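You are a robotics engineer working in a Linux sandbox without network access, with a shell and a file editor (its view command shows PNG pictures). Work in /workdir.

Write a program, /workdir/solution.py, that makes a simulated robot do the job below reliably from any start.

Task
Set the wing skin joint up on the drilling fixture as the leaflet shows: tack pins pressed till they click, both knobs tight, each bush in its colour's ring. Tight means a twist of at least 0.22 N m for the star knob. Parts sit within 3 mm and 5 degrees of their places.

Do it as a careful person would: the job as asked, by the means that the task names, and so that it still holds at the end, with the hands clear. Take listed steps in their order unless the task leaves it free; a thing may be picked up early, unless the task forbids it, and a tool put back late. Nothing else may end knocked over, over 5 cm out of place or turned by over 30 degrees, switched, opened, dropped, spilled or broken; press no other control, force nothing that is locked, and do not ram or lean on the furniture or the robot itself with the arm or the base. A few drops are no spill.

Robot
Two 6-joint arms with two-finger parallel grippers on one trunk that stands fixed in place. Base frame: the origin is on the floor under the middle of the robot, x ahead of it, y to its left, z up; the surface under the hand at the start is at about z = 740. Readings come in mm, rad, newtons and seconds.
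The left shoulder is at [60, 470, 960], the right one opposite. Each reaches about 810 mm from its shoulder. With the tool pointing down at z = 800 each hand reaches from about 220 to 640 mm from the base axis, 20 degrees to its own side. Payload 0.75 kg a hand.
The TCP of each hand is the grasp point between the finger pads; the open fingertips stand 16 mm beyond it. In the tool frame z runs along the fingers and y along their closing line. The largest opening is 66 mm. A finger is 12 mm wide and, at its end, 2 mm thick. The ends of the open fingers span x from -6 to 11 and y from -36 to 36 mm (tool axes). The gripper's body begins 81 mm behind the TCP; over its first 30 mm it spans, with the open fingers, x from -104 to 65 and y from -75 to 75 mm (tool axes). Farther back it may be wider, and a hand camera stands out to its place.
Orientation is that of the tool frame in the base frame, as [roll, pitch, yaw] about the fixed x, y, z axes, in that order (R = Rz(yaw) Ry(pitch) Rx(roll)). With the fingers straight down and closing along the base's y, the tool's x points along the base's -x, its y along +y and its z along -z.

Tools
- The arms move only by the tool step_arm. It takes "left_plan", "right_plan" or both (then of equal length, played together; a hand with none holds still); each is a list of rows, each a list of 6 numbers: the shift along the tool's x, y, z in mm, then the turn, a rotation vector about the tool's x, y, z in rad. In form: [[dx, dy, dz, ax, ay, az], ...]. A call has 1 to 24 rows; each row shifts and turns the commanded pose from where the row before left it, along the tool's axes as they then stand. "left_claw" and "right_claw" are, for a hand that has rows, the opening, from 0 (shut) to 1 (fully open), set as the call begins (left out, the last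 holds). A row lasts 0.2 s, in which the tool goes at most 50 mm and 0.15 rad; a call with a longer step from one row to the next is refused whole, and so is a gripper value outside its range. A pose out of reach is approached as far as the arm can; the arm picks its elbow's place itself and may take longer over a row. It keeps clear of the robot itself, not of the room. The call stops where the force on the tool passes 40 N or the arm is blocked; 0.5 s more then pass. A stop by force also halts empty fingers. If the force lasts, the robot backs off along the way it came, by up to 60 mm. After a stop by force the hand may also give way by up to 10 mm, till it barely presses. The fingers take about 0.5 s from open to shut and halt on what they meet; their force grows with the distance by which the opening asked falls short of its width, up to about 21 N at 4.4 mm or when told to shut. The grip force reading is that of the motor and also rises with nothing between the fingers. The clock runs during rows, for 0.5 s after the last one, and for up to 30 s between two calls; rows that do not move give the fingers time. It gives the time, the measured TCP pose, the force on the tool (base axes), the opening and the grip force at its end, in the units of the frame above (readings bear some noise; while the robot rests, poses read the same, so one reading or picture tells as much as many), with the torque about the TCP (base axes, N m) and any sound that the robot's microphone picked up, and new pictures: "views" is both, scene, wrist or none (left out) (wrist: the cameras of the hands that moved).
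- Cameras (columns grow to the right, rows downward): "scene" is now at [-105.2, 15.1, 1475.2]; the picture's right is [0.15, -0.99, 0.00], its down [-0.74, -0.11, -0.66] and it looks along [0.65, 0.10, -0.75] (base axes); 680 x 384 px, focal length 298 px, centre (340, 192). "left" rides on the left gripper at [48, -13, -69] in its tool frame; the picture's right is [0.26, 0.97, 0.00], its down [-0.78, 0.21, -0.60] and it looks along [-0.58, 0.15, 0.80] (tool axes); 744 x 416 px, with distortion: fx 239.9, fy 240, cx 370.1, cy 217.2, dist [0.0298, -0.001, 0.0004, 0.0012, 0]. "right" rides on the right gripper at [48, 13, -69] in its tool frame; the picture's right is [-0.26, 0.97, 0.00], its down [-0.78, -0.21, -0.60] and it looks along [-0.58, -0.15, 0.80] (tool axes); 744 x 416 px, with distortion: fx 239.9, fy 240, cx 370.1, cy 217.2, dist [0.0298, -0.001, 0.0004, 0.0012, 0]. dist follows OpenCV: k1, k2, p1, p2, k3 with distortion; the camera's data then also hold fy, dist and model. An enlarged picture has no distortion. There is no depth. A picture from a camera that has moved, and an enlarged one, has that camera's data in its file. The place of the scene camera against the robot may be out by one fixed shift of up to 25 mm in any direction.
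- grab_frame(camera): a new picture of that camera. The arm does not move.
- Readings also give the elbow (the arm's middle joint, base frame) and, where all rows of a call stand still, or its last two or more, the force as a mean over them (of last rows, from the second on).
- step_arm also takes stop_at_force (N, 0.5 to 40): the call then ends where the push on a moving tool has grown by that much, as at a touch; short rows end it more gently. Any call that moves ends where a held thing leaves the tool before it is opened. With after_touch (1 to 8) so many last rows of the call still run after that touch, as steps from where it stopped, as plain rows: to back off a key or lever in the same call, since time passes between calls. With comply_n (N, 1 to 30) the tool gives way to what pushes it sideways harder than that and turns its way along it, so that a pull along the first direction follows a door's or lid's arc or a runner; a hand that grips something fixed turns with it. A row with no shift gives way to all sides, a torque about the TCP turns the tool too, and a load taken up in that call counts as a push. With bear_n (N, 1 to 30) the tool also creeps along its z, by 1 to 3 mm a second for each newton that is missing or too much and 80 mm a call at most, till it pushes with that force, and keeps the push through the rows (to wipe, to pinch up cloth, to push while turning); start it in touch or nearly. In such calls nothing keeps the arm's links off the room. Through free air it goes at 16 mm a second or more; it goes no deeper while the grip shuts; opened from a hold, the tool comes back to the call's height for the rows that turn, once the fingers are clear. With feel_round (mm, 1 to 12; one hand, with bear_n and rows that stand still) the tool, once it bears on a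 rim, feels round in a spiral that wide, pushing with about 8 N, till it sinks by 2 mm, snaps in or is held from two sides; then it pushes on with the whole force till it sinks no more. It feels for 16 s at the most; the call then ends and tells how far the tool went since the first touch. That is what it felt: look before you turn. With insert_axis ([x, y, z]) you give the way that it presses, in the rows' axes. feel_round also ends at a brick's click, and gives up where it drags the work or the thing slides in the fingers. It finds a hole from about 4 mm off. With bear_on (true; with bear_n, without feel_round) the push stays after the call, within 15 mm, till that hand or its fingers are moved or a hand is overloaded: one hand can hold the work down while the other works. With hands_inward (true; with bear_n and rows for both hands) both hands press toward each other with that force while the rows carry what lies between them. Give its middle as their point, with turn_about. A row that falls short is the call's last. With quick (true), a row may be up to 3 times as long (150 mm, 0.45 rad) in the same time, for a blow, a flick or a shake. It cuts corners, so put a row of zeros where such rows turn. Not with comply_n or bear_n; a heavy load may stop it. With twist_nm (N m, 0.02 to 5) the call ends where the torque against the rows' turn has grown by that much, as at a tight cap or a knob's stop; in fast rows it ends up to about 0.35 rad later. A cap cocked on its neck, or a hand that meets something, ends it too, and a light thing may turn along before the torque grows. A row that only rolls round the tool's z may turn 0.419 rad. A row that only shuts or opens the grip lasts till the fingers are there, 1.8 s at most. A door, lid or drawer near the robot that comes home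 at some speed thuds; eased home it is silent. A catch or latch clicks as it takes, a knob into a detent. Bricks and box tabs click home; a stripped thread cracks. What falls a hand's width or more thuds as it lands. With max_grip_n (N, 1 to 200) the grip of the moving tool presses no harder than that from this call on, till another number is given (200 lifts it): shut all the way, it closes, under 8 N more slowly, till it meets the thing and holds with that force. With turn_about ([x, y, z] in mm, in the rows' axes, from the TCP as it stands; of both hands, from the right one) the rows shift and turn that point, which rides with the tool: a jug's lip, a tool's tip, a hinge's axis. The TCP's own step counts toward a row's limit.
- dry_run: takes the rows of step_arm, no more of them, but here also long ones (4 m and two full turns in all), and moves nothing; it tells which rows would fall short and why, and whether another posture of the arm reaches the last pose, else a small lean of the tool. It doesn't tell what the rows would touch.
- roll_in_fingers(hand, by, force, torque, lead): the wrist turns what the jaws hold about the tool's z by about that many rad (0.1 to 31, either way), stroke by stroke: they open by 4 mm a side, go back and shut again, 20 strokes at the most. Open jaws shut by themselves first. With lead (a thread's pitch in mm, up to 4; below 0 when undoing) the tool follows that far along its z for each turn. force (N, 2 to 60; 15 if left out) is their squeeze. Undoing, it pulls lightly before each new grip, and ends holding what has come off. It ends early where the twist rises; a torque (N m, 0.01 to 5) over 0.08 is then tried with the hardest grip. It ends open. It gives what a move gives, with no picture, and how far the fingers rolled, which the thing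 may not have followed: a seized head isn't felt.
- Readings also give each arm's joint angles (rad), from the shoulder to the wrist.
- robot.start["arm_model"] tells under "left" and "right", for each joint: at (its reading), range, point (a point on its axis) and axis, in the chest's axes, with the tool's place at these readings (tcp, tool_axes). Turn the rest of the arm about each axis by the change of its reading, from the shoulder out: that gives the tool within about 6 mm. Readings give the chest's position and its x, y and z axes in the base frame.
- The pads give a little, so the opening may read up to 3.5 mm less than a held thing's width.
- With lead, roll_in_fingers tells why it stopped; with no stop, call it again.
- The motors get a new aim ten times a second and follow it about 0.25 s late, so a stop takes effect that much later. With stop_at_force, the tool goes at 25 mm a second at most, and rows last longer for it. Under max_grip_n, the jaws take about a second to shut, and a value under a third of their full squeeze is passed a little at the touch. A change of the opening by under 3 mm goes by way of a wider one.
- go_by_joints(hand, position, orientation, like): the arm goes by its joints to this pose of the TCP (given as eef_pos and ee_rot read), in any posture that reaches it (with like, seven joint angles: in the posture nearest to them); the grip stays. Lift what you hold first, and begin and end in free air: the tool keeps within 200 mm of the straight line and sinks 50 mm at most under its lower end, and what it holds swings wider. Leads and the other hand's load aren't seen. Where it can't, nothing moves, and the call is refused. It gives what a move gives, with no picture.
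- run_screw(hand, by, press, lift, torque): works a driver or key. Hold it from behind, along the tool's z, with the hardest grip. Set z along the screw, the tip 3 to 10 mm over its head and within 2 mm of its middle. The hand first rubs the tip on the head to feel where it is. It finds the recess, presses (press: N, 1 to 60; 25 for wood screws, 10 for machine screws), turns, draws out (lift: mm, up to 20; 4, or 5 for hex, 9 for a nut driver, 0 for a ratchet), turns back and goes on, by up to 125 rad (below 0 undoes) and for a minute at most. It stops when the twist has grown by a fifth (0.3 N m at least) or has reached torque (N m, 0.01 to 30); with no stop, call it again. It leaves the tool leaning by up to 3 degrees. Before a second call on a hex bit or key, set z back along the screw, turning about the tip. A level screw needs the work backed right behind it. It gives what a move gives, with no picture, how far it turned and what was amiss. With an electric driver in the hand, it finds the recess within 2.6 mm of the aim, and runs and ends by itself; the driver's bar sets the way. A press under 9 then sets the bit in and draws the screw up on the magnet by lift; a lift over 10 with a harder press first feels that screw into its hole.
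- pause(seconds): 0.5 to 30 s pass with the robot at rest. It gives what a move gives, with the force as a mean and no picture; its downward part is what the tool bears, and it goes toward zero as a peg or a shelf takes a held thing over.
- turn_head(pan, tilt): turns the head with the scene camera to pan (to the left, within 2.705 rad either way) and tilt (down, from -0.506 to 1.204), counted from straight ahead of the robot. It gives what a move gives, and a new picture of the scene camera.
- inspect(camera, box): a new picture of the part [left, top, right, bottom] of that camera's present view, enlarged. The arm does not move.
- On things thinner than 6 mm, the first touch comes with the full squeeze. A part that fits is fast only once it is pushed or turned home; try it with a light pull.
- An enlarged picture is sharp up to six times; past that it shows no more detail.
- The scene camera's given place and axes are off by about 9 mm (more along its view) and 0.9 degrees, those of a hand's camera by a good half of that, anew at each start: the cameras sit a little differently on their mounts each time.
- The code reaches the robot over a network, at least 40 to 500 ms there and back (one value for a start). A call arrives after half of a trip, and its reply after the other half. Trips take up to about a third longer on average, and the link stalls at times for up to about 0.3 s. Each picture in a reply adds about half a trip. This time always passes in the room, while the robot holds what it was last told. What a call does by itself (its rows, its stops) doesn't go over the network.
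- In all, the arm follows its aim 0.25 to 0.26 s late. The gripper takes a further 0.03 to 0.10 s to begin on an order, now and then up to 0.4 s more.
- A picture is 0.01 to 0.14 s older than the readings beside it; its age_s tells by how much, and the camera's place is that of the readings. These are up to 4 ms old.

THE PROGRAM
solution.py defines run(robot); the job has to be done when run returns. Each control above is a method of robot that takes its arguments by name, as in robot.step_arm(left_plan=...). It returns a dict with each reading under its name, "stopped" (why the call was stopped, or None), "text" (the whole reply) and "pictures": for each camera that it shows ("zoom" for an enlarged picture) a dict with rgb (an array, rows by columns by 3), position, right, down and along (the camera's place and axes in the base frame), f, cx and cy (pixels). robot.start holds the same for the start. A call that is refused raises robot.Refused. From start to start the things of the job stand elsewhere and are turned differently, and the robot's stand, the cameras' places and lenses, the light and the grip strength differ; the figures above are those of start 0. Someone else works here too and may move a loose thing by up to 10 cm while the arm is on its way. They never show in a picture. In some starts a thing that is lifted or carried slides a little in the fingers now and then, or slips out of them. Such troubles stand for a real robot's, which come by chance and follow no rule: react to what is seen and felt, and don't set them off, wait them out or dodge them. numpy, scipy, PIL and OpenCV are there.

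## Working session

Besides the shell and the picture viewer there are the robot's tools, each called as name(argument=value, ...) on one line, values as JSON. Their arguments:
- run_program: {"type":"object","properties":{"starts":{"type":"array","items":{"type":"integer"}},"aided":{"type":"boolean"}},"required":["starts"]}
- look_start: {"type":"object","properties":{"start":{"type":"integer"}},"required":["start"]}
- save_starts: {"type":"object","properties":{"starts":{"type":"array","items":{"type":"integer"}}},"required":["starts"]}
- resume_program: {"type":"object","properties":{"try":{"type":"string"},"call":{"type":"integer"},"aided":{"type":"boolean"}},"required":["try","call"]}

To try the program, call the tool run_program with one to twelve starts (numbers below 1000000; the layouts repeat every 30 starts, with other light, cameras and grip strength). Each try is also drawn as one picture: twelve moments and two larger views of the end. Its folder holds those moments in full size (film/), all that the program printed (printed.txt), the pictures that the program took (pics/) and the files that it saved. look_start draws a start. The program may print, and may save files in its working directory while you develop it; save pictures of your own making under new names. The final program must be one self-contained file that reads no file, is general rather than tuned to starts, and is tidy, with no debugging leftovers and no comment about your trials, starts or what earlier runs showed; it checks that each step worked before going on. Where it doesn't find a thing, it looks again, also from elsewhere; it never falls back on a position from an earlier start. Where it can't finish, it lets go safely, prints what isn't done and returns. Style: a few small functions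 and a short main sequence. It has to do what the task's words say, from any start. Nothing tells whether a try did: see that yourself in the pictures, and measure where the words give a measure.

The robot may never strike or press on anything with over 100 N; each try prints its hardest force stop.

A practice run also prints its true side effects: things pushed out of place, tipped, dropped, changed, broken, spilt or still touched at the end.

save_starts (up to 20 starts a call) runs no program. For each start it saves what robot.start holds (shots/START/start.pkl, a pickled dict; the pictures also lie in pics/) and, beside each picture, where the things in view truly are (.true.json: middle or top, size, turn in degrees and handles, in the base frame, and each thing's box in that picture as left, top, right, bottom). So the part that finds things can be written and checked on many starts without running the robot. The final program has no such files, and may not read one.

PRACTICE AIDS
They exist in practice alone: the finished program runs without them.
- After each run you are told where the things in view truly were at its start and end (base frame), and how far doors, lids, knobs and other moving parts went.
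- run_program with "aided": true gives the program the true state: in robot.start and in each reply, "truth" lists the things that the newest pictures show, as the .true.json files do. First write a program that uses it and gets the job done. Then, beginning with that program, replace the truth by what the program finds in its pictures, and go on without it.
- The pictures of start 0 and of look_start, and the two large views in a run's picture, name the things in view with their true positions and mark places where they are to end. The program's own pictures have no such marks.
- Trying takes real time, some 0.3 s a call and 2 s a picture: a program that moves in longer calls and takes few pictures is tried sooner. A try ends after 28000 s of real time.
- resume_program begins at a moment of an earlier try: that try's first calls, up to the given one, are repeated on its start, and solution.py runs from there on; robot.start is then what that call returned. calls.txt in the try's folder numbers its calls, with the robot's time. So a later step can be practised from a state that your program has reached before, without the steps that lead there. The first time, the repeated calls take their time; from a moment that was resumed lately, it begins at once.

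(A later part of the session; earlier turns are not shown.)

```bash
cd /workdir; cat src/g_cell.py src/h_plan.py
```

```text
# ---------------------------------------------------------------- looking

class Cell:
    """The robot, and what is known of the things on the bench."""

    def __init__(self, robot):
        self.robot, self.things, self.placed, self.eye, self.heard = robot, [], [], Body('camera'), ''
        self.arms = [Arm(self, 'left', 1), Arm(self, 'right', -1)]

    def call(self, control, **arguments):
        try:
            self.reply = getattr(self.robot, control)(**arguments)
        except self.robot.Refused as refusal:
            raise Trouble(f'{control} was refused: {refusal}') from None
        self.heard += str(self.reply.get('heard', ''))
        for arm in self.arms:
            arm.read(self.reply)
        return self.reply

    @property
    def fixture(self):
        return self.things[0]

    def find(self, kind):
        return [thing for thing in self.things if thing.kind == kind]

    def loose_parts(self, kind):
        return [thing for thing in self.find(kind) if thing not in self.placed]

    def scene(self):
        return self.things + [body for arm in self.arms for body in arm.fingers + [arm.hand] + arm.links]

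    def view(self, points, arm=None):
        """An enlarged picture that shows the points, from a hand's camera or else from the head's."""
        name, camera, lens = (arm.name, arm.camera, arm.lens) if arm else ('scene', self.eye, self.lens)
        seen = apply(inv(camera.frame), points)
        pixels = lens['f'] * seen[:, :2] / np.maximum(seen[:, 2:], 20) + (lens['cx'], lens['cy'])
        size = np.array(lens['rgb'].shape[1::-1])
        half = np.clip((np.ptp(pixels, axis=0) / size).max() / 2, 1 / 12, .45) * size
        middle = np.clip((pixels.min(0) + pixels.max(0)) / 2, half, size - half)
        box = np.r_[middle - half, middle + half].astype(int).tolist()
        return View(self.robot.inspect(camera=name, box=box)['pictures']['zoom'], camera)

    def bench_views(self):
        return [self.view([(x, y + side * 270, TABLE) for x in (215, 900) for side in SIDES]) for y in (480, 0, -480)]

    def look(self, arm, points, bodies, free=(), from_head=False):
        """Fits the hand's true frame, and those of the free bodies, to new pictures."""
        views = [self.view(points, arm)] + ([self.view(points)] if from_head else [])
        free = {arm.hand: arm.prior(), **dict(free), **({self.eye: loose(.3, .04)} if from_head else {})}
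        snapshot(self, views, bodies, free)  #dev
        fit = Fit(views, bodies, self.scene(), free)
        show(fit)  #dev
        return fit


def around(place, reach):
    return place + np.r_[np.eye(3), -np.eye(3)] * reach


def park(cell, *arms):
    for arm in arms or cell.arms:
        if norm(arm.hand.place - arm.home[:3, 3]) > 60:
            arm.travel(arm.home)


def candidates(cell, kind, views, relief, fallen):
    """Groups of frames that a missing thing may have, each group at one spot."""
    region = (cell.fixture.place[:2] if cell.things else (500, 0)) + np.array([-BENCH - 10, BENCH + (150, 10)])
    if kind == 'pin':
        yield from ([seat.frame] for seat in free_seats(cell, Body('pin')))
    if fallen and kind in TUMBLES:
        for place, eye in patches(kind, views, cell.scene(), region):
            yield [frame for tilt in [0] * (kind != 'pin') + TUMBLES[kind] for posture in postures(kind, tilt)
                   for frame in grounded(kind, shifted(posture, place), eye, relief)]
    elif kind != 'pin':
        for guess in guesses(kind, views, cell.scene(), region):
            raised = grounded(kind, guess, cell.eye.place, relief) if fallen and kind in GRIPS else []
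            frames = [guess] + [frame for frame in raised if frame[2, 3] > TABLE + 2]
            yield [frame @ spin for frame in frames for spin in spins(1 + (kind == 'skin'))]


def search_for(cell, kind, views, fallen):
    """The likeliest thing of a kind that is not yet known, and how like it the views are."""
    best, scene, relief = (0., None), cell.scene(), Relief(cell.things, cell=2.)
    for frames in filter(None, candidates(cell, kind, views, relief, fallen)):
        bodies, sights = [Body(kind, frame) for frame in frames], views
        if len(bodies) > 4:
            spot = bodies[0].middle
            close = [view for view in views if view.camera is not cell.eye and view.shows(view.project(spot))]
            sights = close or [cell.view(around(spot, 60))]
            bodies = sorted(bodies, key=lambda body: -coverage(body, sights, scene))[:12]
        for body in bodies:
            shift = 12 if kind == 'leaflet' else 1 if kind == 'pin' and body.upright else 4
            unusual = not body.upright or kind != 'pin' and body.place[2] > TABLE + 2
            score = likeness(body, sights, scene, resting(body, shift, 10 if kind in TUMBLES else 2.5)) - .08 * unusual
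            if kind in LONG:
                score += np.clip(relief.clearance(body.outline(), 0) / 100, -.3, 0)
            if fallen: note(f'  maybe {score:.2f} {body.middle.round()} {body.frame[:3, 2].round(2)}')  #dev
            if all(norm(other.middle - body.middle) > 11 for other in cell.things if other.kind in TUMBLES):
                best = max(best, (score, body), key=leading)
        if best[0] > .55:
            break
    return best


def find_missing(cell, views, kinds, fallen=False):
    """Adds to the known things what the views show of those that are missing."""
    for kind in kinds:
        while len(cell.find(kind)) < WANTED[kind]:
            score, body = search_for(cell, kind, views, fallen)
            note(f'find {kind} {score:.2f} {body and (body.middle.round(1), body.frame[:3, 2].round(2))}')  #dev
            if score < .3:
                break
            cell.things.append(body)


def look_from_above(cell, kind):
    """Looks through the hands' cameras for a thing that the head's does not show."""
    fixture = cell.fixture
    for arm in cell.arms[::-1]:
        for x, y in ((-40, 200), (60, 400)):
            spot = fixture.place + (x, y * arm.side, 0)
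            arm.travel(pose(spot + (-60, 0, 280), hand_axes(-.3 * arm.side, 0)), WIDEST)
            fit = cell.look(arm, around(spot, 250), cell.things)
            arm.learn(fit)
            known = len(cell.things)
            find_missing(cell, fit.views, [kind], True)
            if len(cell.things) > known:
                return
        park(cell, arm)


def find_fixture(cell):
    """Turns the head until the fixture shows; tells the views that show it."""
    for pan, tilt in ((0, .88), (.15, .8), (-.15, .95)):
        cell.lens = cell.call('turn_head', pan=pan, tilt=tilt)['pictures']['scene']
        cell.eye.frame = camera_frame(cell.lens)
        views = cell.bench_views()
        find_missing(cell, views, ['fixture'])
        if cell.things:
            return views
    raise Trouble('no fixture is to be seen')


def survey(cell):
    """Finds everything on the bench; the large things' known sizes correct the head camera's tilt and height."""
    views = find_fixture(cell)
    for rounds, kinds in ((2, list(WANTED)[:6]), (0, WANTED)):
        free = {cell.eye: loose((0, 0, 12), (.8, .8, 0)), **{thing: resting(thing, 10, 1) for thing in cell.things}}
        Fit(views, cell.things, cell.scene(), free, rounds)
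        find_missing(cell, views, kinds)


def calibrate_camera(cell, arm):
    """Finds a hand camera's place on the hand from two sights of the fingers, against another background if need be."""
    arm.travel(arm.home, WIDEST)
    prior, good = loose((4.5, 4.5, 8), .5, arm.camera.frame[:3, :3]), 0
    for tries, opening in enumerate((WIDEST, 24) * 4):
        arm.grip(opening)
        view = cell.view(around(arm.hand.place, 45), arm)
        view.smooth = np.maximum(view.smooth, 70)
        fit = Fit([view], arm.fingers, arm.fingers, {arm.camera: prior})
        for seed in range(1, 12):
            if fit.support() < .88:
                fit = fit.again(seed)
        show(fit)  #dev
        if fit.support() > .7:
            prior, good = np.linalg.cholesky(fit.spread(arm.camera)), good + 1
        else:
            fit.undo()
            arm.travel(shifted(arm.home, (20 + 15 * tries, (-70 - 20 * tries) * arm.side, 0)))
        if good == 2:
            return park(cell, arm)
    raise Trouble(f'the {arm.name} camera does not make the fingers out')


def calibrate_arm(cell, arm):
    """Learns an arm's errors from its sight of the fixture in several postures."""
    fixture, good = cell.fixture, 0
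    for y, z, heading, lean in ((130, 130, .9, .3), (90, 110, 1.55, .5), (170, 110, .1, 0), (60, 110, .7, .75),
                                (60, 110, .7, .5), (150, 150, 1.2, .1), (120, 120, .5, .3)):
        hand = pose(fixture.place + (-50, y * arm.side, z), hand_axes(-heading * arm.side, lean))
        if arm.joints(hand)[4] < .25:
            continue
        arm.travel(hand, WIDEST)
        fit = cell.look(arm, around(fixture.place, 200), cell.things[:6])
        for seed in range(1, 5):
            if fit.support() < .65:
                fit = fit.again(seed)
        if fit.support() > .55:
            arm.learn(fit)
            good += 1
        else:
            fit.undo()
            arm.doubt *= 1.5
        if good == 4:
            return
    raise Trouble(f'the {arm.name} camera does not make the fixture out')


# ---------------------------------------------------------------- choosing an arm and a grasp

EASY, HARD = 8, 20
BASE_PLATE = (222, 835)  # how far ahead and how high the robot's own base keeps the hands off


class Seat:
    """Where a part belongs, on a support or on the bench, and how far above that it starts to go in."""

    def __init__(self, kind, support, local, entry):
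        self.kind, self.support, self.local, self.entry = kind, support, local, entry

    @property
    def frame(self):
        return self.support.frame @ self.local if self.support else self.local


def spins(count):
    return [flat(0, 0, 0, 2 * np.pi * k / count) for k in range(count)]


def rescue_grasps(part):
    """Frames of the hand in a fallen part's, each with how awkward it is: across it, aslant, or from end to end."""
    leans, skews = (90, 45, 50, 40, 30, 60, 70, 110, 120, 130, 135, 140), (0, .25, -.25, .5, -.5)
    for roll, back in itertools.product((0, np.pi), (0, 3, 6)):
        hand = pose(axes=about('z', roll)) @ pose(-PINCH - UP * back)
        for lean, skew in itertools.product(leans, skews):
            axes = turn((skew, 0, 0)) @ hand_axes(0, np.radians(lean))
            if not skew or abs(lean - 90) > 15 and back < 6:
                yield back + 2 * (lean != 90) + 24 * abs(skew), pose(part.handle, axes) @ hand
        if back < 6:
            axes = turn((np.pi / 2, 0, 0)) @ hand_axes(0, np.pi / 2)
            yield back + 6 + HARD * (part.kind == 'pin'), pose(UP * height_of(part.kind) / 2, axes) @ hand


def grasps(part):
    """Frames of the hand in the part's, each with how awkward it is."""
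    if not part.upright:
        yield from rescue_grasps(part)
        return
    for heading in (0, np.pi)[:1 + (part.kind == 'skin')]:
        for back in (0, 15, 30, 45) if part.kind == 'skin' else (0, 15) if part.kind in LONG else (0,):
            for lean in np.radians(np.arange(0, 56 if part.kind in LONG else 66, 5)):
                place = np.add(part.handle, (-back * np.cos(heading), 0, 0))
                yield (lean / .5) ** 2 + (back / 10) ** 2, pose(place, hand_axes(heading, lean)) @ pose(-PINCH)


def strain(arm, hand, depth=0):
    """How awkward a frame of the hand is for the arm, which may have to press deeper from there."""
    if hand[2, 2] > -.4 or abs(hand[2, 1]) > .2 or norm(arm.wrist(hand)) > STRETCH + 25:
        return np.inf
    reading = nudged(hand, -arm.effects(hand) @ arm.errors)
    (q, low), (_, high) = (joints_for(arm.shoulder, shifted(reading, UP * z)) for z in (-depth, 60))
    if max(low, high) > STRETCH or (q < LOWEST).any() or (q > HIGHEST).any():
        return np.inf
    if (apply(reading, outline_of('palm', 99))[:, ::2] < BASE_PLATE).all(1).any():
        return np.inf
    failures = sum(norm((other - hand)[:2, 3]) < 25 and norm((other - hand)[:3, :3]) < .3 for other in arm.shunned)
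    return ((max(low - 550, 0) / 16) ** 2 + (max(q[1] - 1.05, 0) / .05) ** 2 + (.3 / q[4]) ** 2 + (q[3] / 1.5) ** 2
            + (q[5] / 2) ** 4 + (hand[2, 1] / .12) ** 2 + 4 * failures)


class Site:
    """The room for a hand around a part, where it is or where it is to be."""

    def __init__(self, cell, part, frame, depth=0):
        others = [thing for thing in cell.things if thing is not part]
        self.frames = [(0, frame @ spin) for spin in spins(TURNS[part.kind] if part.kind in LONG else 24)]
        self.part, self.depth = part, depth
        self.low = Relief(others, frame[:3, 3], 170, 1.)
        self.high = Relief(others + [Body(part.kind, frame)], frame[:3, 3], 330, 3.)

    def crowding(self, hand, opening):
        fingers = np.concatenate([outline_of(('finger', side), 4) + (0, side * opening / 2, 0) for side in SIDES])
        fingers, palm = apply(hand, fingers), apply(hand, outline_of('palm', 10))
        return (sum(cost for room, cost in ((1, np.inf), (3, 6), (6, 2)) if self.low.clearance(fingers, room) < .5)
                + sum(cost for room, cost in ((3, np.inf), (9, 4), (18, 1)) if self.high.clearance(palm, room) < room))

    def best(self, arm, grasp, gaps=(16, 9)):
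        """The least cost of a grasp here, with the part's frame and the opening for it."""
        best = np.inf, None, None
        options = [(cost + strain(arm, frame @ grasp, self.depth), frame) for cost, frame in self.frames]
        for cost, frame in sorted(options, key=leading):
            for rank, extra in enumerate(gaps):
                if cost + rank < best[0]:
                    opening = min(self.part.girth(grasp) + extra, WIDEST)
                    best = min(best, (cost + rank + self.crowding(frame @ grasp, opening), frame, opening), key=leading)
        return best


def seat_site(cell, part, seat, above=0):
    """The site of a seat. A skin or board that is too far for a level hand can go in with its near edge first."""
    site = Site(cell, part, shifted(seat.frame, UP * above), 10 * bool(seat.support))
    if part.kind in ('skin', 'board') and seat.support:
        half = outline_of(part.kind)[:, 1].max()
        site.frames += [(10 + 100 * roll, frame @ pose(UP * (half * roll - 2), turn((roll * side, 0, 0))))
                        for _, frame in site.frames for roll in (.07, .11, .15) for side in SIDES]
    return site


def setting(cell, part, seat):
    """How awkward it is at the least to set a part into a seat."""
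    site = seat_site(cell, part, seat)
    return min(cost + site.best(arm, grasp, (8,))[0] for cost, grasp in grasps(part) for arm in cell.arms)


def holds(cell, part):
    """The ways to take a part up, the best first: the cost, the arm, the grasp, the part's spin and the opening."""
    site = Site(cell, part, part.frame)
    if part.kind == 'knob':  # best held between its lobes
        site.frames = [(EASY * bool(k % 4), frame) for k, (_, frame) in enumerate(site.frames)]
    ways = [(cost, arm, grasp, *site.best(arm, grasp)) for cost, grasp in grasps(part) for arm in cell.arms]
    return sorted([(cost + more, arm, grasp, inv(part.frame) @ frame, opening)
                   for cost, arm, grasp, more, frame, opening in ways if more < np.inf], key=leading)


def plan(cell, part, seat, ways=None):
    """The best way to carry a part to a seat with one hand: its cost, the arm, the grasp and the opening."""
    target, best = seat_site(cell, part, seat), (np.inf, None, None, None)
    for cost, arm, grasp, spin, opening in ways or holds(cell, part):
        if cost < best[0]:
            best = min(best, (cost + target.best(arm, grasp, (8,))[0], arm, spin @ grasp, opening), key=leading)
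    return best


def taking(cell, part):
    """How awkward it is to take a part up and put it back."""
    return plan(cell, part, Seat(part.kind, None, part.frame, 0))[0]


def clear_of(bodies, margin=24):
    """A test of whether a part of some kind, at some frame on the bench, keeps away from the bodies."""
    relief = Relief([Body(body.kind, shifted(body.frame, UP * 20)) for body in bodies])
    return lambda kind, frame: relief.clearance(apply(frame, outline_of(kind)), margin) > -10


def midway(cell):
    """The place in front of the fixture where both arms reach best."""
    return flat(cell.fixture.place[0] - 165, 0, cell.fixture.place[2], np.pi / 2)


def free_spots(cell, part):
    """Clear places on the bench for a part, the nearest to midway first."""
    clear = clear_of([thing for thing in cell.things if thing is not part], 14 if part.kind in LONG else 24)
    x, y, z = cell.fixture.place
    yaws = (90, -90, 45, -135, -45, 135, 0, 180)[::TURNS[part.kind]] if part.kind in LONG else (0,)
    spots = [flat(x - back, y + side, z, np.radians(yaw))
             for back in (165, 135, 90, 40, -20) for side in range(-600, 601, 30) for yaw in yaws]
    spots = [spot for spot in spots if clear(part.kind, spot)
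             and (np.abs(apply(spot, outline_of(part.kind))[:, :2] - (x, y)) < BENCH).all()]
    return sorted(spots, key=lambda spot: norm(spot[:3, 3] - midway(cell)[:3, 3]))


def free_seats(cell, part):
    """Places where a part can be left standing. A pin has to stand in a spacer or in its block."""
    if part.kind != 'pin':
        return [Seat(part.kind, None, spot, 0) for spot in free_spots(cell, part)]
    holes = ([Seat('pin', spacer, flat(0, 0, 6), 18) for spacer in cell.loose_parts('spacer') if spacer.upright]
             + [Seat('pin', block, flat(x, y, 14), 18) for block in cell.find('block') for x, y in BLOCK_HOLES])
    others = [pin for pin in cell.find('pin') if pin is not part]
    return [hole for hole in holes if all(norm(pin.place - hole.frame[:3, 3]) > 20 for pin in others)]


def resting_places(cell, part):
    """Places where a small part can be left lying."""
    lying = [shifted(posture, -UP * apply(posture, outline_of(part.kind))[:, 2].min())
             for tilt in TUMBLES.get(part.kind, ())[:1] for posture in postures(part.kind, tilt, 8)]
    spots = free_spots(cell, Body('knob'))[:12:2]
    return [Seat(part.kind, None, spot @ posture, 0) for spot in spots for posture in lying]


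def stop_over(cell, part, stops, seat=None, least=0):
    """The best of some stops for a part, on its way to a seat if one is given, with the cost of the whole way."""
    best, start, ways = (np.inf, None), part.frame, holds(cell, part)
    for stop in stops[:90 * bool(ways)]:
        cost = plan(cell, part, stop, ways)[0]
        if cost < best[0]:
            part.frame = stop.frame
            best = min(best, (cost + (plan(cell, part, seat)[0] if seat else 0), stop), key=leading)
            part.frame = start
        if best[0] < (least + EASY if part.upright else ways[0][0] + 1.5 * EASY):
            break
    return best
```

```bash
cd /workdir; cat src/i_skills.py
```

```text
# ---------------------------------------------------------------- taking and setting down

ROLL = .32
DROP_IN = BUSHES + ('spacer',)  # these fall the last of the way if the fingertips land first
STUD_STEP = 72  # a bar that is pushed down past this step on the studs may hang by one end and wedge


def focus(body, frame):
    """Points that a picture has to take in to show a part at a frame, and what is next to it."""
    reach, top = LONG.get(body.kind, 0) + 15, height_of(body.kind) + 18
    return np.r_[around(apply(frame, UP * 15), 48), apply(frame, [(-reach, 0, 0), (reach, 0, 0), (0, 0, top)])]


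def rivals(cell, part, views):
    """Other frames that a small part may have: the one that a new search finds, and standing on the bench."""
    cell.things.remove(part)
    found = search_for(cell, part.kind, views, True)[1]
    cell.things.append(part)
    return [Body(part.kind, flat(*part.middle[:2], TABLE))] * (part.kind != 'pin') + [found] * bool(found)


def leanings(cell, part, views):
    """The likeliest frames of a small part that leans on something, somewhere along the head's line of sight."""
    scene, centre = [body for body in cell.scene() if body is not part], apply(part.frame, heart(part.kind))
    frames = [shifted(posture, centre + far * unit(cell.eye.place - centre)) for far in range(-48, 49, 8)
              for tilt in (0, .55, 1.05, 1.57, 2.2) for posture in postures(part.kind, tilt, 8)]
    frames = [frame for frame in frames if apply(frame, outline_of(part.kind))[:, 2].min() > TABLE - 6]
    return sorted(frames, key=lambda frame: -coverage(Body(part.kind, frame), views, scene))[:16]


def examine(cell, arm, part):
    """Measures the part below the hand. If it fits badly, it may have been moved, have tumbled, or be leaning."""
    small, upright = part.kind in TUMBLES, part.upright
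    prior = resting(part, 1.5, 5 if small else 1)
    fit = cell.look(arm, focus(part, part.frame), [part], {part: prior}, from_head=not (small and upright))
    enough = .6 if upright else .8
    for seed in (1, 2):
        if fit.support(part) < enough:
            fit = fit.again(seed, {part: resting(part, 3, 10 if small else 2)})
    if small and fit.support(part) < enough:
        for rival, seed in itertools.product(rivals(cell, part, fit.views[:1]), (0, 1)):
            fit = fit.again(seed, {part: resting(rival, 3, 5)}, max(.04, 1.05 - fit.merit), rival.frame)
        note(f'rival now {fit.support(part):.2f} {part.middle.round()} {part.frame[:3, 2].round(2)}')  #dev
    starts = [part.frame] * 8 + (leanings(cell, part, fit.views) if small and fit.support(part) < enough else [])
    for seed, start in enumerate(starts):
        if fit.support(part) < enough:
            leaning = loose((3, 3, 3 if small else 2), 15 if small else 4, pivot=start[:3, :3] @ heart(part.kind))
            fit = fit.again(seed * (seed < 8), {part: leaning}, max(.2, 1.25 - fit.merit), start)
    note(f'examined {fit.support(part):.2f} {part.middle.round()} {part.frame[:3, 2].round(2)}')  #dev
    if fit.support(part) < .5:
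        fit.undo()
        cell.things.remove(part)
        raise Trouble(f'the {part.kind} is not where it was')
    arm.learn(fit)
    if part.upright != upright:
        raise Trouble(f'the {part.kind} is not as it seemed')


def take_hold(cell, part, seat):
    """Closes the hand that can best bring a part to a seat on it; tells which arm that is."""
    for _ in range(3):
        cost, arm, grasp, opening = plan(cell, part, seat)
        note(f'==== {seat.kind} {part.place.round()} -> {seat.frame[:3, 3].round()} cost {cost:.1f} {arm and (arm.name, np.degrees(np.arccos(-grasp[2, 2] * .9999)).round(), opening)}')  #dev
        if cost == np.inf:
            raise Trouble(f'the {part.kind} is out of reach')
        park(cell, cell.arms[arm.side > 0])
        planned = part.frame @ grasp
        above = part.outline()[:, 2].max() - planned[2, 3] + 22
        arm.travel(shifted(planned, UP * (above + 10)), opening)
        examine(cell, arm, part)
        hand = part.frame @ grasp
        if norm(gap(planned, hand) / np.repeat((20, .35), 3)) < 1:
            if strain(arm, hand) < np.inf or plan(cell, part, seat)[0] == np.inf:
                break
    arm.settle(arm.hand, shifted(hand, UP * above), 1.3)
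    if arm.slide(hand[2, 3] - arm.hand.place[2]) > 4:
        raise Trouble(f'the fingers met something above the {part.kind}')
    arm.grip(0)
    note(f'pick width {arm.width} miss {gap(arm.hand.frame, hand).round(3)}')  #dev
    if not arm.grips(part):
        raise Trouble(f'the fingers missed the {part.kind}')
    part.attach(arm.hand)
    arm.held = part
    part.local = shifted(part.local, (0, -(part.local @ grasp)[1, 3], 0))
    return arm


def in_hand(arm, shift, pitch):
    """The prior of the held part: the jaws fix it across, but it may sit higher, or turned between them."""
    pivot = apply(arm.hand.frame, PINCH) - arm.held.place
    prior = loose((shift, .5, shift), (1.5, pitch, 1.5), arm.hand.frame[:3, :3], pivot)
    return np.c_[prior, loose(0, (0, 0, pitch * 1.5 * (arm.held.kind == 'knob')), arm.held.frame[:3, :3])]


def surroundings(cell, seat):
    """The things around a seat that tell where it is, with the prior of its support if that can be pushed about."""
    if seat.support in (None, cell.fixture):
        return [cell.fixture] + cell.placed, {}
    return [seat.support, cell.fixture] + cell.placed, {seat.support: resting(seat.support, 2, .3)}


def sight(cell, arm, seat):
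    """Measures how the held part stands to its seat. It may have slid in the fingers, or swung round between them."""
    part, (near, free), before = arm.held, surroundings(cell, seat), arm.held.local
    points = focus(part, shifted(part.frame, -UP * 12))
    fit = cell.look(arm, points, [part] + near, {part: in_hand(arm, 1.2, 2), **free}, from_head=True)
    for seed, (shift, pitch) in enumerate(((4, 4), (8, 3), (4, 10), (8, 3), (9, 14), (8, 3), (9, 14))):
        if fit.support(part) < (.8 if part.kind in LONG else .68):
            fit = fit.again(seed, {part: in_hand(arm, shift, pitch)})
            note(f'again {fit.support(part)}')  #dev
    for swing in np.outer(np.arange(1, 6) * .3, SIDES).flat:
        if fit.support(part) < .45 and part.kind not in LONG:
            swung = pose(PINCH, about('y', swing)) @ pose(-PINCH) @ before
            fit = fit.again(0, {part: in_hand(arm, 4, 8)}, start=swung)
            note(f'swing {swing:.1f} {fit.support(part)}')  #dev
    if fit.support(part) < (.45 if part.kind in LONG else .38):
        fit.undo()
        part.local = before
        if seat.support:
            raise Trouble(f'the {part.kind} is not seen in the fingers')
        return
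    arm.learn(fit)
    note(f'in hand {gap(before, part.local).round(3)} hand {gap(fit.first[arm.hand], arm.hand.frame).round(3)}')  #dev
    if norm(part.local[:3, 2] - before[:3, 2]) > .4:
        raise Trouble(f'the {part.kind} has swung round in the fingers')


def aim(cell, arm, seat):
    """The seat's frame, turned as suits the arm best."""
    cost, frame, _ = seat_site(cell, arm.held, seat, 5).best(arm, inv(arm.held.local), (6,))
    if cost == np.inf:
        raise Trouble(f'the {seat.kind} cannot be set down as it sits in the fingers')
    return inv(seat.frame) @ shifted(frame, -UP * 5)


def misses(part, goal):
    """How far the two ends of a part are from their places."""
    ends = np.outer(SIDES, (LONG.get(part.kind, 0), 0, 0))
    return apply(part.frame, ends) - apply(goal, ends)


def heights(part, goal):
    return misses(part, goal)[:, 2]


def catch_studs(cell, arm, seat, goal):
    """Rolled about its length, a bar catches on one stud's tip, so its other end can feel for the other stud."""
    arm.slide(seat.entry - heights(arm.held, goal).mean() - 8)
    for _ in range(3):
        arm.feel(8, 3)
        sight(cell, arm, seat)
        report(arm, goal, 'felt')  #dev
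        if np.abs(misses(arm.held, goal)[:, :2]).max() > 5 or np.ptp(heights(arm.held, goal)) > 16:
            break
        if heights(arm.held, goal).max() < seat.entry - 3.2:
            return True
    return False


def level(arm, goal, lift):
    """Takes the roll out of a held bar."""
    for share in (1 / 3, 1 / 2, 1):
        roll = turn_of((inv(goal) @ arm.held.frame)[:3, :3]) * (share, 0, 0)
        way = arm.way_to(arm.held, shifted(arm.held.frame @ pose(axes=turn(-roll)), UP * lift))
        arm.move([nudged(arm.command, way * (k + 1) / 6) for k in range(6)])


def push_home(cell, arm, seat, goal):
    """Lowers the held part, working it in where it is held up; tells whether it got to its seat."""
    part, cell.heard = arm.held, ''
    clicks = part.kind == 'pin' and seat.support.kind == 'fixture'
    for tries in range(16 if part.kind == 'stringer' else 5):
        left = heights(part, goal)
        may_wedge = part.kind == 'stringer' and left.max() + seat.local[2, 3] > STUD_STEP - 3
        if may_wedge or tries and part.kind in ('stringer', 'jig', 'spacer') and left.max() < seat.entry - 6:
            arm.shake(turn(UP * (tries - 1) * .4) @ goal[:3, 1], -min(3.5 + tries / 2, 8))
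        elif tries:
            arm.feel(8 + min(tries, 4), 4 if left.mean() > seat.entry - 6 else 2)
        if not may_wedge and (not tries or heights(part, goal).mean() > 7):
            arm.slide(-heights(part, goal).mean() - 9)
        if 'snap' in cell.heard:
            return True
        if part.kind in LONG or seat.support is not cell.fixture or abs(heights(part, goal).mean()) > 3:
            sight(cell, arm, seat)
        report(arm, goal, f'pushed {tries}')  #dev
        if heights(part, goal).max() < (12 if part.kind in DROP_IN else 3) and not clicks:
            return True
        if norm(misses(part, goal)[:, :2], axis=1).max() > 5:
            break
    return False


def insert(cell, arm, seat):
    """Brings the held part over its seat and works it in."""
    part, spin = arm.held, aim(cell, arm, seat)
    on_studs = part.kind in ('stringer', 'jig') and seat.support
    roll = ROLL * np.sign((seat.frame @ spin)[0, 1]) if on_studs else 0
    rolled = spin @ pose(axes=turn((roll, 0, 0)))
    arm.travel(shifted(seat.frame @ rolled, UP * (seat.entry + 15)) @ inv(part.local))
    for _ in range(5):
        sight(cell, arm, seat)
        goal = seat.frame @ spin
        arm.settle(part, shifted(seat.frame @ rolled, UP * (seat.entry + 6)), 1.2 if seat.support else 4)
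        if not seat.support:
            arm.slide(-heights(part, goal).mean() - 9)
            return
        caught = not on_studs or catch_studs(cell, arm, seat, goal)
        if on_studs:
            level(arm, goal, -3 if caught else 8)
        if caught and push_home(cell, arm, seat, goal):
            return
        if arm.slide(max(seat.entry + 14 - heights(part, goal).min(), 8), 24) > 8:
            break
    raise Trouble(f'the {part.kind} does not go in')


def nearest_spin(part, seat):
    return min((seat.frame @ spin for spin in spins(TURNS[part.kind] if part.kind in LONG else 72)),
               key=lambda frame: norm(gap(frame, part.frame)[3:]))


def seated(part, seat):
    miss = misses(part, nearest_spin(part, seat))
    return part.upright and norm(miss[:, :2], axis=1).max() < 3.2 and np.abs(miss[:, 2]).max() < 2.6


def release(cell, arm, seat):
    """Lets go, draws the hand up and looks whether the part has stayed in its seat."""
    part, arm.held, (near, free) = arm.held, None, surroundings(cell, seat)
    part.attach(None)
    arm.move([arm.poised(.4)] * 2)
    arm.grip(arm.width + 9)
    part.frame = nearest_spin(part, seat)
    arm.slide(part.outline()[:, 2].max() - arm.hand.place[2] + 32, 40)
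    prior = loose(1.5, 1 if part.kind in LONG else 3) if seat.support else resting(part, 3, 3)
    fit = cell.look(arm, focus(part, part.frame), [part] + near, {part: prior, **free}, from_head=bool(seat.support))
    for seed in (1, 2):
        if fit.support(part) < .55:
            fit = fit.again(seed)
    note(f'released {part.kind} {fit.support(part):.2f} off {gap(fit.first[part], part.frame).round(3)}')  #dev
    arm.learn(fit)
    if not seat.support:
        return
    if 'snap' not in cell.heard and not (fit.support(part) > .35 and seated(part, seat)):
        raise Trouble(f'the {part.kind} has not stayed in its seat')
    part.frame = nearest_spin(part, seat)


def carry(cell, part, seat):
    arm = take_hold(cell, part, seat)
    if arm.slide(30, 22) > 12:
        raise Trouble(f'the {part.kind} does not come up')
    insert(cell, arm, seat)
    release(cell, arm, seat)


def drawn(jig, far):
    """The jig's frame when it is drawn along its length toward the robot."""
    return shifted(jig.frame, -far * np.sign(jig.frame[0, 0]) * jig.frame[:3, 0])


def draw_out(cell, jig):
    """Draws the jig along the bench by one of its arms, till the fingers have room at its middle."""
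    start = jig.frame
    for goal in [drawn(jig, far) for far in range(50, 140, 15)]:
        jig.frame = goal
        if taking(cell, jig) < EASY:
            break
    jig.frame, seat = start, Seat('jig', None, goal, 0)
    jig.handle, jig.width = (-98, 0, 8.5), 22
    try:
        arm = take_hold(cell, jig, seat)
        way = arm.way_to(jig, shifted(jig.frame, goal[:3, 3] - start[:3, 3]))
        arm.move([nudged(arm.poised(.5), way * share) for share in np.linspace(0, 1, 20)])
        release(cell, arm, Seat('jig', None, flat(*jig.place[:2], start[2, 3], yaw_of(jig.frame)), 0))
    finally:
        jig.handle, jig.width = GRIPS['jig']
    return True


# ---------------------------------------------------------------- the knobs

HALF_PITCH = .625
THREAD = 7.
TIGHT = .32  # N m; a good margin over the 0.22 that are asked for
WRIST_FRICTION = .12


def over_knob(arm, knob):
    """The most upright frame in which the hand can grasp a knob and give it half a turn, and how much that leans."""
    x, y, _ = knob.place - arm.shoulder
    for lean in np.arange(0, .3, .02):
        hand = pose(knob.place + UP * 21, hand_axes(np.arctan2(y, x), lean)) @ pose(-PINCH * UP)
        if arm.headroom(hand, 597) > 15:
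            return lean, hand @ flat(0, 0, 0, (yaw_of(hand) - yaw_of(knob.frame)) % (np.pi / 3) - 2 * np.pi / 3)
    return np.inf, None


def knob_height(cell, arm, knob, seat):
    """Measures how far a knob on its stud is above the jig."""
    others = [thing for thing in [cell.fixture] + cell.placed if thing is not knob]
    prior = loose((.4, .4, 1.5), (.5, .5, 18))
    fit = cell.look(arm, focus(knob, knob.frame), [knob] + others, {knob: prior}, from_head=True)
    for seed in range(1, 5):
        if fit.support(knob) < .55:
            fit = fit.again(seed)
    if fit.support(knob) < .45:
        fit.undo()
        raise Trouble('the knob is not seen on its stud')
    arm.learn(fit)
    note(f'@ knob {(knob.place - seat.frame[:3, 3] + UP * 7).round(1)} {fit.support(knob):.2f} hand {(apply(arm.hand.frame, PINCH * UP) - knob.place).round(1)}')  #dev
    return knob.place[2] - seat.frame[2, 3] + THREAD


def wind_up(arm):
    """Turns on by small steps; tells the greatest twist that the knob has borne."""
    most = 0
    for _ in range(10):
        arm.roll(.025, 2)
        note(f'twist {arm.twisting:.2f} w {arm.width}')  #dev
        most = max(most, arm.twisting - WRIST_FRICTION)
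        if most > TIGHT + .08:
            break
    return most


def stroke(arm, knob, slowly):
    """Gives the knob half a turn at most; tells whether it ran freely, and what twist it bore in a good grip."""
    arm.grip(0)
    first, place = arm.joints(arm.reading)[5], arm.hand.place
    stopped = arm.roll(np.pi, 72 if slowly else 23, twist_nm=.25)
    twist = wind_up(arm) if stopped else 0
    turned = (arm.joints(arm.reading)[5] - first + 1) % (2 * np.pi) - 1
    square = arm.grips(knob) and norm((arm.hand.place - place)[:2]) < 9
    note(f'@ stroke {slowly} turned {turned:.2f} w {arm.width} moved {(arm.hand.place - place).round(1)} M {arm.twisting:.2f} {bool(stopped)}')  #dev
    arm.grip(58)
    knob.frame = knob.frame @ flat(0, 0, -HALF_PITCH * turned / np.pi, -turned)
    arm.roll(-turned if stopped else -np.pi)
    return square and not stopped, twist * square


def tighten(cell, knob, seat):
    """Runs a knob down until it is seen to sit on the jig and has withstood the full twist."""
    arm = min(cell.arms, key=lambda arm: over_knob(arm, knob)[0])
    if over_knob(arm, knob)[1] is None:
        raise Trouble('the knob cannot be turned')
    park(cell, cell.arms[arm.side > 0])
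    note(f'==== tighten lean {over_knob(arm, knob)[0]}')  #dev
    arm.travel(shifted(over_knob(arm, knob)[1], UP * 26), 58)
    height = knob_height(cell, arm, knob, seat)
    for _ in range(9):
        hand = over_knob(arm, knob)[1]
        arm.settle(arm.hand, shifted(hand, UP * 14), 1.3)
        arm.slide(hand[2, 3] - arm.hand.place[2])
        for count in range(5):
            runs, twist = stroke(arm, knob, slowly=height - count * HALF_PITCH < 1.5)
            if not runs:
                break
        arm.slide(22, 30)
        height = knob_height(cell, arm, knob, seat)
        if twist > TIGHT and height < 1.3:
            print(f'A knob is tight at {twist:.2f} N m.')
            return
    raise Trouble('the knob does not get tight')
```

```bash
cd /workdir; cat src/j_main.py; cat src/e_arm.py
```

```text
# ---------------------------------------------------------------- the job

def far_first(seats):
    return sorted(seats, key=lambda seat: -norm(seat.frame[:2, 3] - (60, -470)))


def leaflet_order(cell):
    """The seats, in the order in which they are to be filled."""
    fixture = cell.fixture
    yield Seat('board', fixture, flat(0, 0, 12), 16)
    yield from far_first([Seat('skin', fixture, flat(0, y, 28, yaw), 11) for y, yaw in ((38, 0), (-38, np.pi))])
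    yield Seat('stringer', fixture, flat(0, 0, 32), 56)
    yield from far_first([Seat('pin', fixture, flat(100 * x, 21 * y, 18), 18) for x, y in CORNERS])
    yield from [Seat('spacer', fixture, flat(155 * x, 0, 36), 52) for x in SIDES]
    yield Seat('jig', fixture, flat(0, 0, 60), 28)
    yield from [Seat('knob', fixture, flat(155 * x, 0, 72 + THREAD), 9) for x in SIDES]
    yield from [Seat(colour, fixture, flat(x, y, 43), 29) for x, y, colour in RINGS]


def stand_up(cell, part):
    """Stands a fallen part up again, or else lays it so that this can be done next."""
    stands = free_seats(cell, part)[:12]
    cost, stop = stop_over(cell, part, stands)
    if cost > 3 * EASY:
        stop = min((cost, stop), stop_over(cell, part, resting_places(cell, part), stands[0]), key=leading)[1]
    if not stop:
        raise Trouble(f'the fallen {part.kind} cannot be grasped')
    carry(cell, part, stop)


def on_fixture(cell, part):
    return (np.abs(apply(inv(cell.fixture.frame), part.place)[:2]) < (185, 85)).all()


def choose(cell, seat):
    """The part for a seat: one that has gone astray, or else the handiest."""
    if not cell.loose_parts(seat.kind):
        look_from_above(cell, seat.kind)
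    parts = cell.loose_parts(seat.kind)
    astray = [part for part in parts if not part.upright or on_fixture(cell, part)]
    if not parts:
        raise Trouble(f'no {seat.kind} is to be seen')
    return astray[0] if astray else min(parts, key=lambda part: plan(cell, part, seat)[0])


def set_aside(cell, part, away_from):
    """Moves a part away from some bodies and from the stop midway; tells whether there was a place for it."""
    clear = clear_of(away_from + [Body('jig', midway(cell))])
    stop = stop_over(cell, part, [stop for stop in free_seats(cell, part) if clear(part.kind, stop.frame)])[1]
    if stop:
        carry(cell, part, stop)
    return bool(stop)


def movable(cell):
    return [thing for thing in cell.things if thing.kind in GRIPS and thing.kind != 'pin' and thing not in cell.placed]


def fetch_early(cell):
    """Brings forward the parts that the finished stack would keep the hands from."""
    stack = [Body(seat.kind, seat.frame) for seat in leaflet_order(cell)]
    for part in movable(cell):
        known, now = cell.things, taking(cell, part)
        cell.things = known + stack
        later, cell.things = taking(cell, part), known
        if part.kind not in LONG and later > now + EASY:
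            set_aside(cell, part, [part])


def make_room(cell, part, seat):
    """Clears away one thing that blocks a seat, a part or the stop midway; tells whether there was any."""
    hemmed_in = taking(cell, part) > 2 * HARD
    if setting(cell, part, seat) == np.inf:
        wanted = [cell.fixture, Body(part.kind, seat.frame)]
    elif hemmed_in:
        wanted = [part, Body('jig', drawn(part, 100))] if part.kind == 'jig' else [part]
    else:
        wanted = [Body(part.kind, midway(cell))]
    clear = clear_of(wanted)
    for thing in sorted(movable(cell), key=lambda thing: norm(thing.place - wanted[0].place)):
        if thing is not part and not clear(thing.kind, thing.frame) and set_aside(cell, thing, wanted):
            return True
    return hemmed_in and part.kind == 'jig' and draw_out(cell, part)


def best_stop(cell, part, seat):
    """What the best way to a seat costs beyond the least, and the stop on it if one grasp cannot do it well."""
    direct, least = plan(cell, part, seat)[0], min(setting(cell, part, seat), 4 * HARD)
    if direct <= least + EASY:
        return direct - least, None
    stops = free_seats(cell, part)
    if part.kind == 'pin' and cell.loose_parts('spacer'):
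        stops = [stop for stop in stops if stop.support.kind == 'spacer']
        stops += [Seat('pin', Body('spacer', spot), flat(0, 0, 6), 18) for spot in free_spots(cell, Body('spacer'))]
    cost, stop = stop_over(cell, part, stops, seat, least)
    note(f'direct {direct:.1f} stop-over {cost:.1f} least {least:.1f}')  #dev
    return (cost - least, stop) if cost + 5 < direct else (direct - least, None)


def fill(cell, seat):
    """Brings a part to a seat."""
    part = choose(cell, seat)
    if seated(part, seat):
        return part
    for _ in range(3):
        if not part.upright:
            stand_up(cell, part)
    for _ in range(6):
        cost, stop = best_stop(cell, part, seat)
        if cost < HARD or not make_room(cell, part, seat):
            break
    if stop and stop.support and stop.support not in cell.things:
        stop.support = fill(cell, Seat('spacer', None, stop.support.frame, 0))
    if stop:
        carry(cell, part, stop)
    carry(cell, part, seat)
    return part


def put_down(cell, arm, places):
    """Sets what a hand holds down at the first place that suits its grasp, unless it is stuck where it is."""
    part = arm.held
    if part and arm.grips(part) and arm.slide(70, 22) < 10:
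        for stop in places(cell, part):
            if seat_site(cell, part, stop, 5).best(arm, inv(part.local), (6,))[0] < 3 * EASY:
                insert(cell, arm, stop)
                release(cell, arm, stop)
                return


def empty_hand(cell, arm):
    """Sets down what a hand still holds, and opens the hand."""
    part = arm.held
    for places in (free_seats, free_seats, resting_places):
        with contextlib.suppress(Trouble):
            put_down(cell, arm, places)
    if arm.held:
        arm.held = None
        part.attach(None)
        if not arm.grips(part):
            cell.things.remove(part)
    if norm(arm.hand.place - arm.home[:3, 3]) > 60:
        arm.send([arm.poised(.4)] * 4, arm.width + 10)
        arm.slide(40, 30)


def clear_hands(cell):
    for arm in cell.arms * 2:
        with contextlib.suppress(Trouble):
            empty_hand(cell, arm)
            park(cell, arm)


def review(cell):
    """Finds anew where the loose parts are."""
    views = cell.bench_views()
    for thing in cell.things[1:]:
        if thing not in cell.placed:
            score = likeness(thing, views, cell.scene(), resting(thing, 1.5, 1))
            note(f'check {thing.kind} {score:.2f}')  #dev
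            if score < (.75 if thing.kind in LONG else .45):
                cell.things.remove(thing)
                score, thing = max((score + .05, thing), search_for(cell, thing.kind, views, True), key=leading)
                note(f'recheck {thing.kind} {score:.2f} {thing.middle.round()}')  #dev
                cell.things += [thing] * bool(score > .35)
    find_missing(cell, views, WANTED, True)


def persist(cell, step, *arguments):
    """Does a step; after a mishap it clears the hands, looks again and tries anew."""
    for _ in range(8):
        try:
            return step(cell, *arguments)
        except (Trouble, np.linalg.LinAlgError) as trouble:
            note(f'!! {trouble}')  #dev
            print(f'Mishap: {trouble}.')
            for arm in cell.arms:
                arm.shunned.append(arm.goal)
            clear_hands(cell)
            review(cell)
    raise Trouble('too many mishaps')


def prepare(cell):
    for arm in cell.arms:
        arm.anchor()
        calibrate_camera(cell, arm)
    survey(cell)
    for arm in cell.arms[::-1]:
        persist(cell, calibrate_arm, arm)
        park(cell, arm)


def run(robot):
    robot = dev_start(robot)  #dev
    cell, todo = Cell(robot), None
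    try:
        prepare(cell)
        dev_go(cell, [])  #dev
        persist(cell, fetch_early)
        todo = list(leaflet_order(cell))
        todo = [seat for seat in todo if seat.kind in DEV['cfg'].get('only', seat.kind)]  #dev
        while todo:
            dev_go(cell, todo)  #dev
            seat = todo[0]
            cell.placed.append(persist(cell, fill, seat))
            if seat.kind == 'knob':
                persist(cell, tighten, cell.placed[-1], seat)
            todo.pop(0)
        print('The joint is set up.')
    except Trouble as trouble:
        print(f'Not done: {", ".join(seat.kind for seat in todo) if todo else "the whole job"} ({trouble}).')
    clear_hands(cell)


# ---------------------------------------------------------------- the arms

PINCH = np.array([2.8, 0., 11.])
WIDEST = 66.
STRETCH = 597.
LAG = np.array([-.006, -.009, 0, 0, -.003, 0])
REVERSAL = np.array([0, -.023, -.021, 0, .009, 0])
STIFFNESS = np.array([160, 165, 120, 45, 50, 7]) * 1e3
EASING = tuple(np.linspace(1, 0, 15) ** 2)


def between(start, end, share):
    return nudged(start, gap(start, end) * share)


class Arm:
    """An arm with soft joints. Its readings are off, and a Kalman filter learns by how much from its camera."""

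    def __init__(self, cell, name, side):
        self.cell, self.name, self.side = cell, name, side
        self.shoulder = np.array([60., 470. * side, 960.])
        self.home = pose((340, 500 * side, 1060), hand_axes(0, 0))
        self.hand, self.links = Body('palm'), [Body('link'), Body('link')]
        self.fingers = [Body(('finger', side), parent=self.hand) for side in SIDES]
        self.errors, self.doubt = np.zeros(21), np.eye(21)
        self.reading, self.command, self.rest, self.held = self.home, None, None, None
        self.goal, self.shunned = self.home, []
        self.read(cell.robot.start)
        self.lens = cell.robot.start['pictures'][name]
        self.camera = Body('camera', inv(self.reading) @ camera_frame(self.lens), self.hand)

    def joints(self, frame):
        return joints_for(self.shoulder, frame)[0]

    def effects(self, reading):
        """How far each of the errors moves the hand off a reading: of the joints, tool, base and a local rest."""
        return np.c_[jacobian(self.shoulder, self.joints(reading)) * (.02, .02, .025, .05, .04, .06),
                     loose(3, 1, reading[:3, :3]), loose((14, 14, 4), 0), loose(.7, .25)]

    def read(self, reply):
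        axes = Rotation.from_euler('xyz', reply[self.name + '_ee_rot']).as_matrix()
        reading = pose(reply[self.name + '_eef_pos'], axes)
        kept = np.r_[np.ones(15), np.full(6, np.exp(-norm(gap(self.reading, reading) * np.repeat((1, 200), 3)) / 200))]
        self.errors, self.doubt = kept * self.errors, np.outer(kept, kept) * self.doubt + np.diag(1 - kept ** 2)
        self.reading, self.width = reading, reply[self.name + '_grip_width']
        self.force = np.array(reply[self.name + '_ft_force'])  #dev
        self.angles = reply[self.name + '_joint angles']
        self.twisting = -axes[:, 2] @ reply[self.name + '_wrist_torque']
        self.hand.frame = nudged(reading, self.effects(reading) @ self.errors)
        for finger, side in zip(self.fingers, SIDES):
            finger.local = pose((0, side * self.width / 2, 0))
        frames = links(self.shoulder, self.joints(self.hand.frame))
        self.links[0].frame, self.links[1].frame = frames[1], frames[3]

    def prior(self):
        effects = self.effects(self.reading)
        return np.linalg.cholesky(effects @ self.doubt @ effects.T + np.diag(np.repeat((.2, .001), 3)) ** 2)

    def learn(self, fit):
        effects, before = self.effects(self.reading), fit.free[self.hand] @ fit.free[self.hand].T
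        gain = self.doubt @ effects.T @ inv(before)
        self.errors = self.errors + gain @ gap(fit.first[self.hand], self.hand.frame)
        self.doubt = self.doubt - gain @ (before - fit.spread(self.hand)) @ gain.T

    def reading_at(self, frame):
        reading = frame
        for _ in range(3):
            reading = nudged(frame, -self.effects(reading) @ self.errors)
        return reading

    def twist(self, reading, turns):
        return jacobian(self.shoulder, self.joints(reading)) @ turns

    def command_for(self, frame):
        reading = self.reading_at(frame)
        return nudged(reading, self.twist(reading, LAG))

    def way_to(self, body, goal):
        """The change of the reading that brings the hand, or what it holds, onto a frame."""
        return gap(self.reading, self.reading_at(goal @ inv(body.frame) @ self.hand.frame))

    def poised(self, upward):
        """The command under which friction just keeps the arm from sinking (0) or from rising (1)."""
        return nudged(self.reading, self.rest + upward * self.twist(self.reading, REVERSAL))

    def anchor(self):
        """Rows only shift the commanded pose; this sets it to a known one, under which the arm stays where it is."""
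        self.rest = self.twist(self.reading, LAG)
        self.command = self.within_reach(self.poised(.2))
        self.cell.call('go_by_joints', hand=self.name, position=self.command[:3, 3].tolist(), like=self.angles,
                       orientation=Rotation.from_matrix(self.command[:3, :3]).as_euler('xyz').tolist())

    def wrist(self, frame):
        return frame[:3, 3] - HAND * frame[:3, 2] - self.shoulder

    def within_reach(self, command):
        return shifted(command, self.wrist(command) * min(603 / norm(self.wrist(command)) - 1, 0))

    def headroom(self, frame, stretch):
        """How far the hand can go straight up from a frame till the arm is stretched so far."""
        x, y, z = self.wrist(self.reading_at(frame))
        return np.sqrt(max(stretch ** 2 - x * x - y * y, 0)) - z

    def row_to(self, frame):
        """The row that takes the command to a frame, rounded as the robot does."""
        step = inv(self.command) @ frame
        shift, angles = step[:3, 3].round(1), np.radians(np.degrees(turn_of(step[:3, :3])).round(2))
        self.command = self.command @ pose(shift, turn(angles))
        return [*shift.tolist(), *angles.tolist()]

    def send(self, commands, opening=None, **options):
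        """Leads the commanded pose through some frames; tells why that stopped early, if it did."""
        path = []
        for start, end in zip([self.command] + commands, commands):
            count = int(max(norm(gap(start, end)[:3]) / 45, norm(gap(start, end)[3:]) / .14)) + 1
            path += [between(start, end, (i + 1) / count) for i in range(count)]
        if opening is not None:
            options[self.name + '_claw'] = float(np.clip(opening / WIDEST, 0, 1))
        for row in range(0, len(path), 24):
            options[self.name + '_plan'] = [self.row_to(self.within_reach(frame)) for frame in path[row:row + 24]]
            reply = self.cell.call('step_arm', **options)
            if reply['stopped'] or 'bear_n' in options or 'out of reach' in reply['text']:
                self.anchor()
            if reply['stopped']:
                return reply['stopped']

    def move(self, commands, opening=None, **options):
        """As send, where nothing is expected in the way."""
        stopped = self.send(commands, opening, **options)
        if stopped:
            raise Trouble(f'the {self.name} arm stopped: {stopped}')

    def grip(self, opening):
        self.send([self.command] * 4, opening)

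    def grips(self, part):
        width = part.girth(inv(part.frame) @ self.hand.frame)
        return abs(self.width - width) < min(4.5, width / 2)

    def route(self, goal):
        """Frames that lead up, across above all that is in the way, and down to just above the goal."""
        relief = Relief([thing for thing in self.cell.things if thing is not self.held])
        carried = [self.hand, *self.fingers] + [self.held] * bool(self.held)
        points = apply(inv(self.hand.frame), np.concatenate([body.outline() for body in carried]))
        start, end = self.joints(self.hand.frame), self.joints(goal)
        count = int(max(norm(gap(self.hand.frame, goal)[:3]) / 28, np.abs(end - start).max() / .09)) + 3
        shares, routes = (1 - np.cos(np.linspace(0, np.pi, count))) / 2, []
        for bend in (0, .15, .3, .45):
            frames = [links(self.shoulder, start + (end - start) * share
                            + bend * np.sin(np.pi * share) * np.array([0, -1, 1.4, 0, 0, 0]))[-1] for share in shares]
            needed = np.array([f[2, 3] + max(45 - relief.clearance(apply(f, points), 20), 0) for f in frames])
            so_far, ahead = np.maximum.accumulate(needed), np.maximum.accumulate(needed[::-1])[::-1]
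            ceiling = np.array([frame[2, 3] + self.headroom(frame, 580) for frame in frames])
            heights = maximum_filter1d(np.minimum(ahead, np.maximum(so_far, ceiling)), 3)
            raised = [shifted(frame, UP * (z - frame[2, 3])) for frame, z in zip(frames, heights)]
            routes.append((heights.max() + 100 * bend, raised))
        return min(routes, key=leading)[1]

    def land(self, before, last, opening=None):
        """Comes down onto a commanded pose so that each joint's friction ends up on the same side every time."""
        sides = np.sign(self.joints(shifted(last, UP)) - self.joints(last))[[2, 2, 3, 2, 5]]
        back = np.r_[UP * 24, 0, 0, 0] + self.twist(last, np.r_[.018, sides * (-.012, .024, .012, -.012, .016)])
        self.move(before + [nudged(last, back * share) for share in (.6, 1)[:2 * (not before)] + EASING], opening)
        self.rest = gap(self.reading, self.command)

    def travel(self, goal, opening=None):
        self.goal = goal
        commands = [self.command_for(frame) for frame in self.route(goal)]
        up = [shifted(self.command, UP * z) for z in np.arange(8, commands[0][2, 3] - self.command[2, 3], 16)]
        self.land(up + commands[:1] + commands, self.command_for(goal), opening)

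    def settle(self, body, goal, tolerance):
        """Brings the hand, or what it holds, onto a frame."""
        half = LONG.get(body.kind, 0)
        slack = np.array([.006, .006, 0] if half else [.012, .012, .03])
        for tries in range(8):
            miss = gap(body.frame, goal)
            off = max(norm(miss[:2] + np.cross(miss[3:], goal[:3, 0] * half * side)[:2]) for side in SIDES)
            note(f'settle {body.kind} off {off:.2f} miss {miss[:3].round(1)} {(miss[3:] * 1e3).round()}')  #dev
            if off < tolerance * (1 + tries / 8) and -12 < miss[2] < 2.5 and norm(miss[3:5]) < .025:
                return
            miss[3:] -= np.clip(miss[3:], -slack, slack)
            miss *= 1 if tries == 0 else .7 if tries == 1 else .5
            self.land([], nudged(self.poised(0), self.way_to(body, nudged(body.frame, miss))))
        if norm(gap(body.frame, goal)[:2]) > 3 * tolerance + 1:
            raise Trouble(f'the {self.name} hand does not get to its place')

    def slide(self, height, lead=12):
        """Straight up or down by a height, or till the soft arm is held back by the lead; tells what is left."""
        way = self.way_to(self.hand, shifted(self.hand.frame, UP * height)) / abs(height)
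        start, level, sent, left = self.poised(height > 0), self.reading[2, 3], 0, abs(height)
        while left > 1.5 + (height > 0) * 3 and sent + left - abs(height) < lead - 2.5:
            step = min(lead - (sent + left - abs(height)), left)
            self.move([nudged(start, way * (sent + step * share)) for share in (.05, .25, .5, .7, .9, 1)])
            sent, left = sent + step, abs(height) - (self.reading[2, 3] - level) * np.sign(height)
        return left

    def feel(self, force, reach=4):
        """Presses straight down and feels round for a hole."""
        self.send([self.command] * 2, bear_n=force, feel_round=reach, insert_axis=(-self.hand.frame[2, :3]).tolist())

    def shake(self, way, upward):
        """Tugs to and fro along a way and across it under a steady upward force, to free what hangs on a ledge."""
        levers, start = jacobian(self.shoulder, self.joints(self.reading))[:3], self.poised(upward > 0)
        tugs = [side * 8 * turn(UP * angle) @ way for angle in (0, .9, -.9, 1.57, 0) for side in SIDES]
        commands = [nudged(start, self.twist(self.reading, (tug + UP * upward) @ levers / STIFFNESS))
                    for tug in [0] + tugs + [0]]
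        self.move([command for command in commands for _ in range(2)])

    def roll(self, angle, rows=23, **options):
        """Turns the hand about its own axis; tells why that stopped early, if it did."""
        return self.send([self.command @ flat(0, 0, 0, angle * (k + 1) / rows) for k in range(rows)], **options)
```

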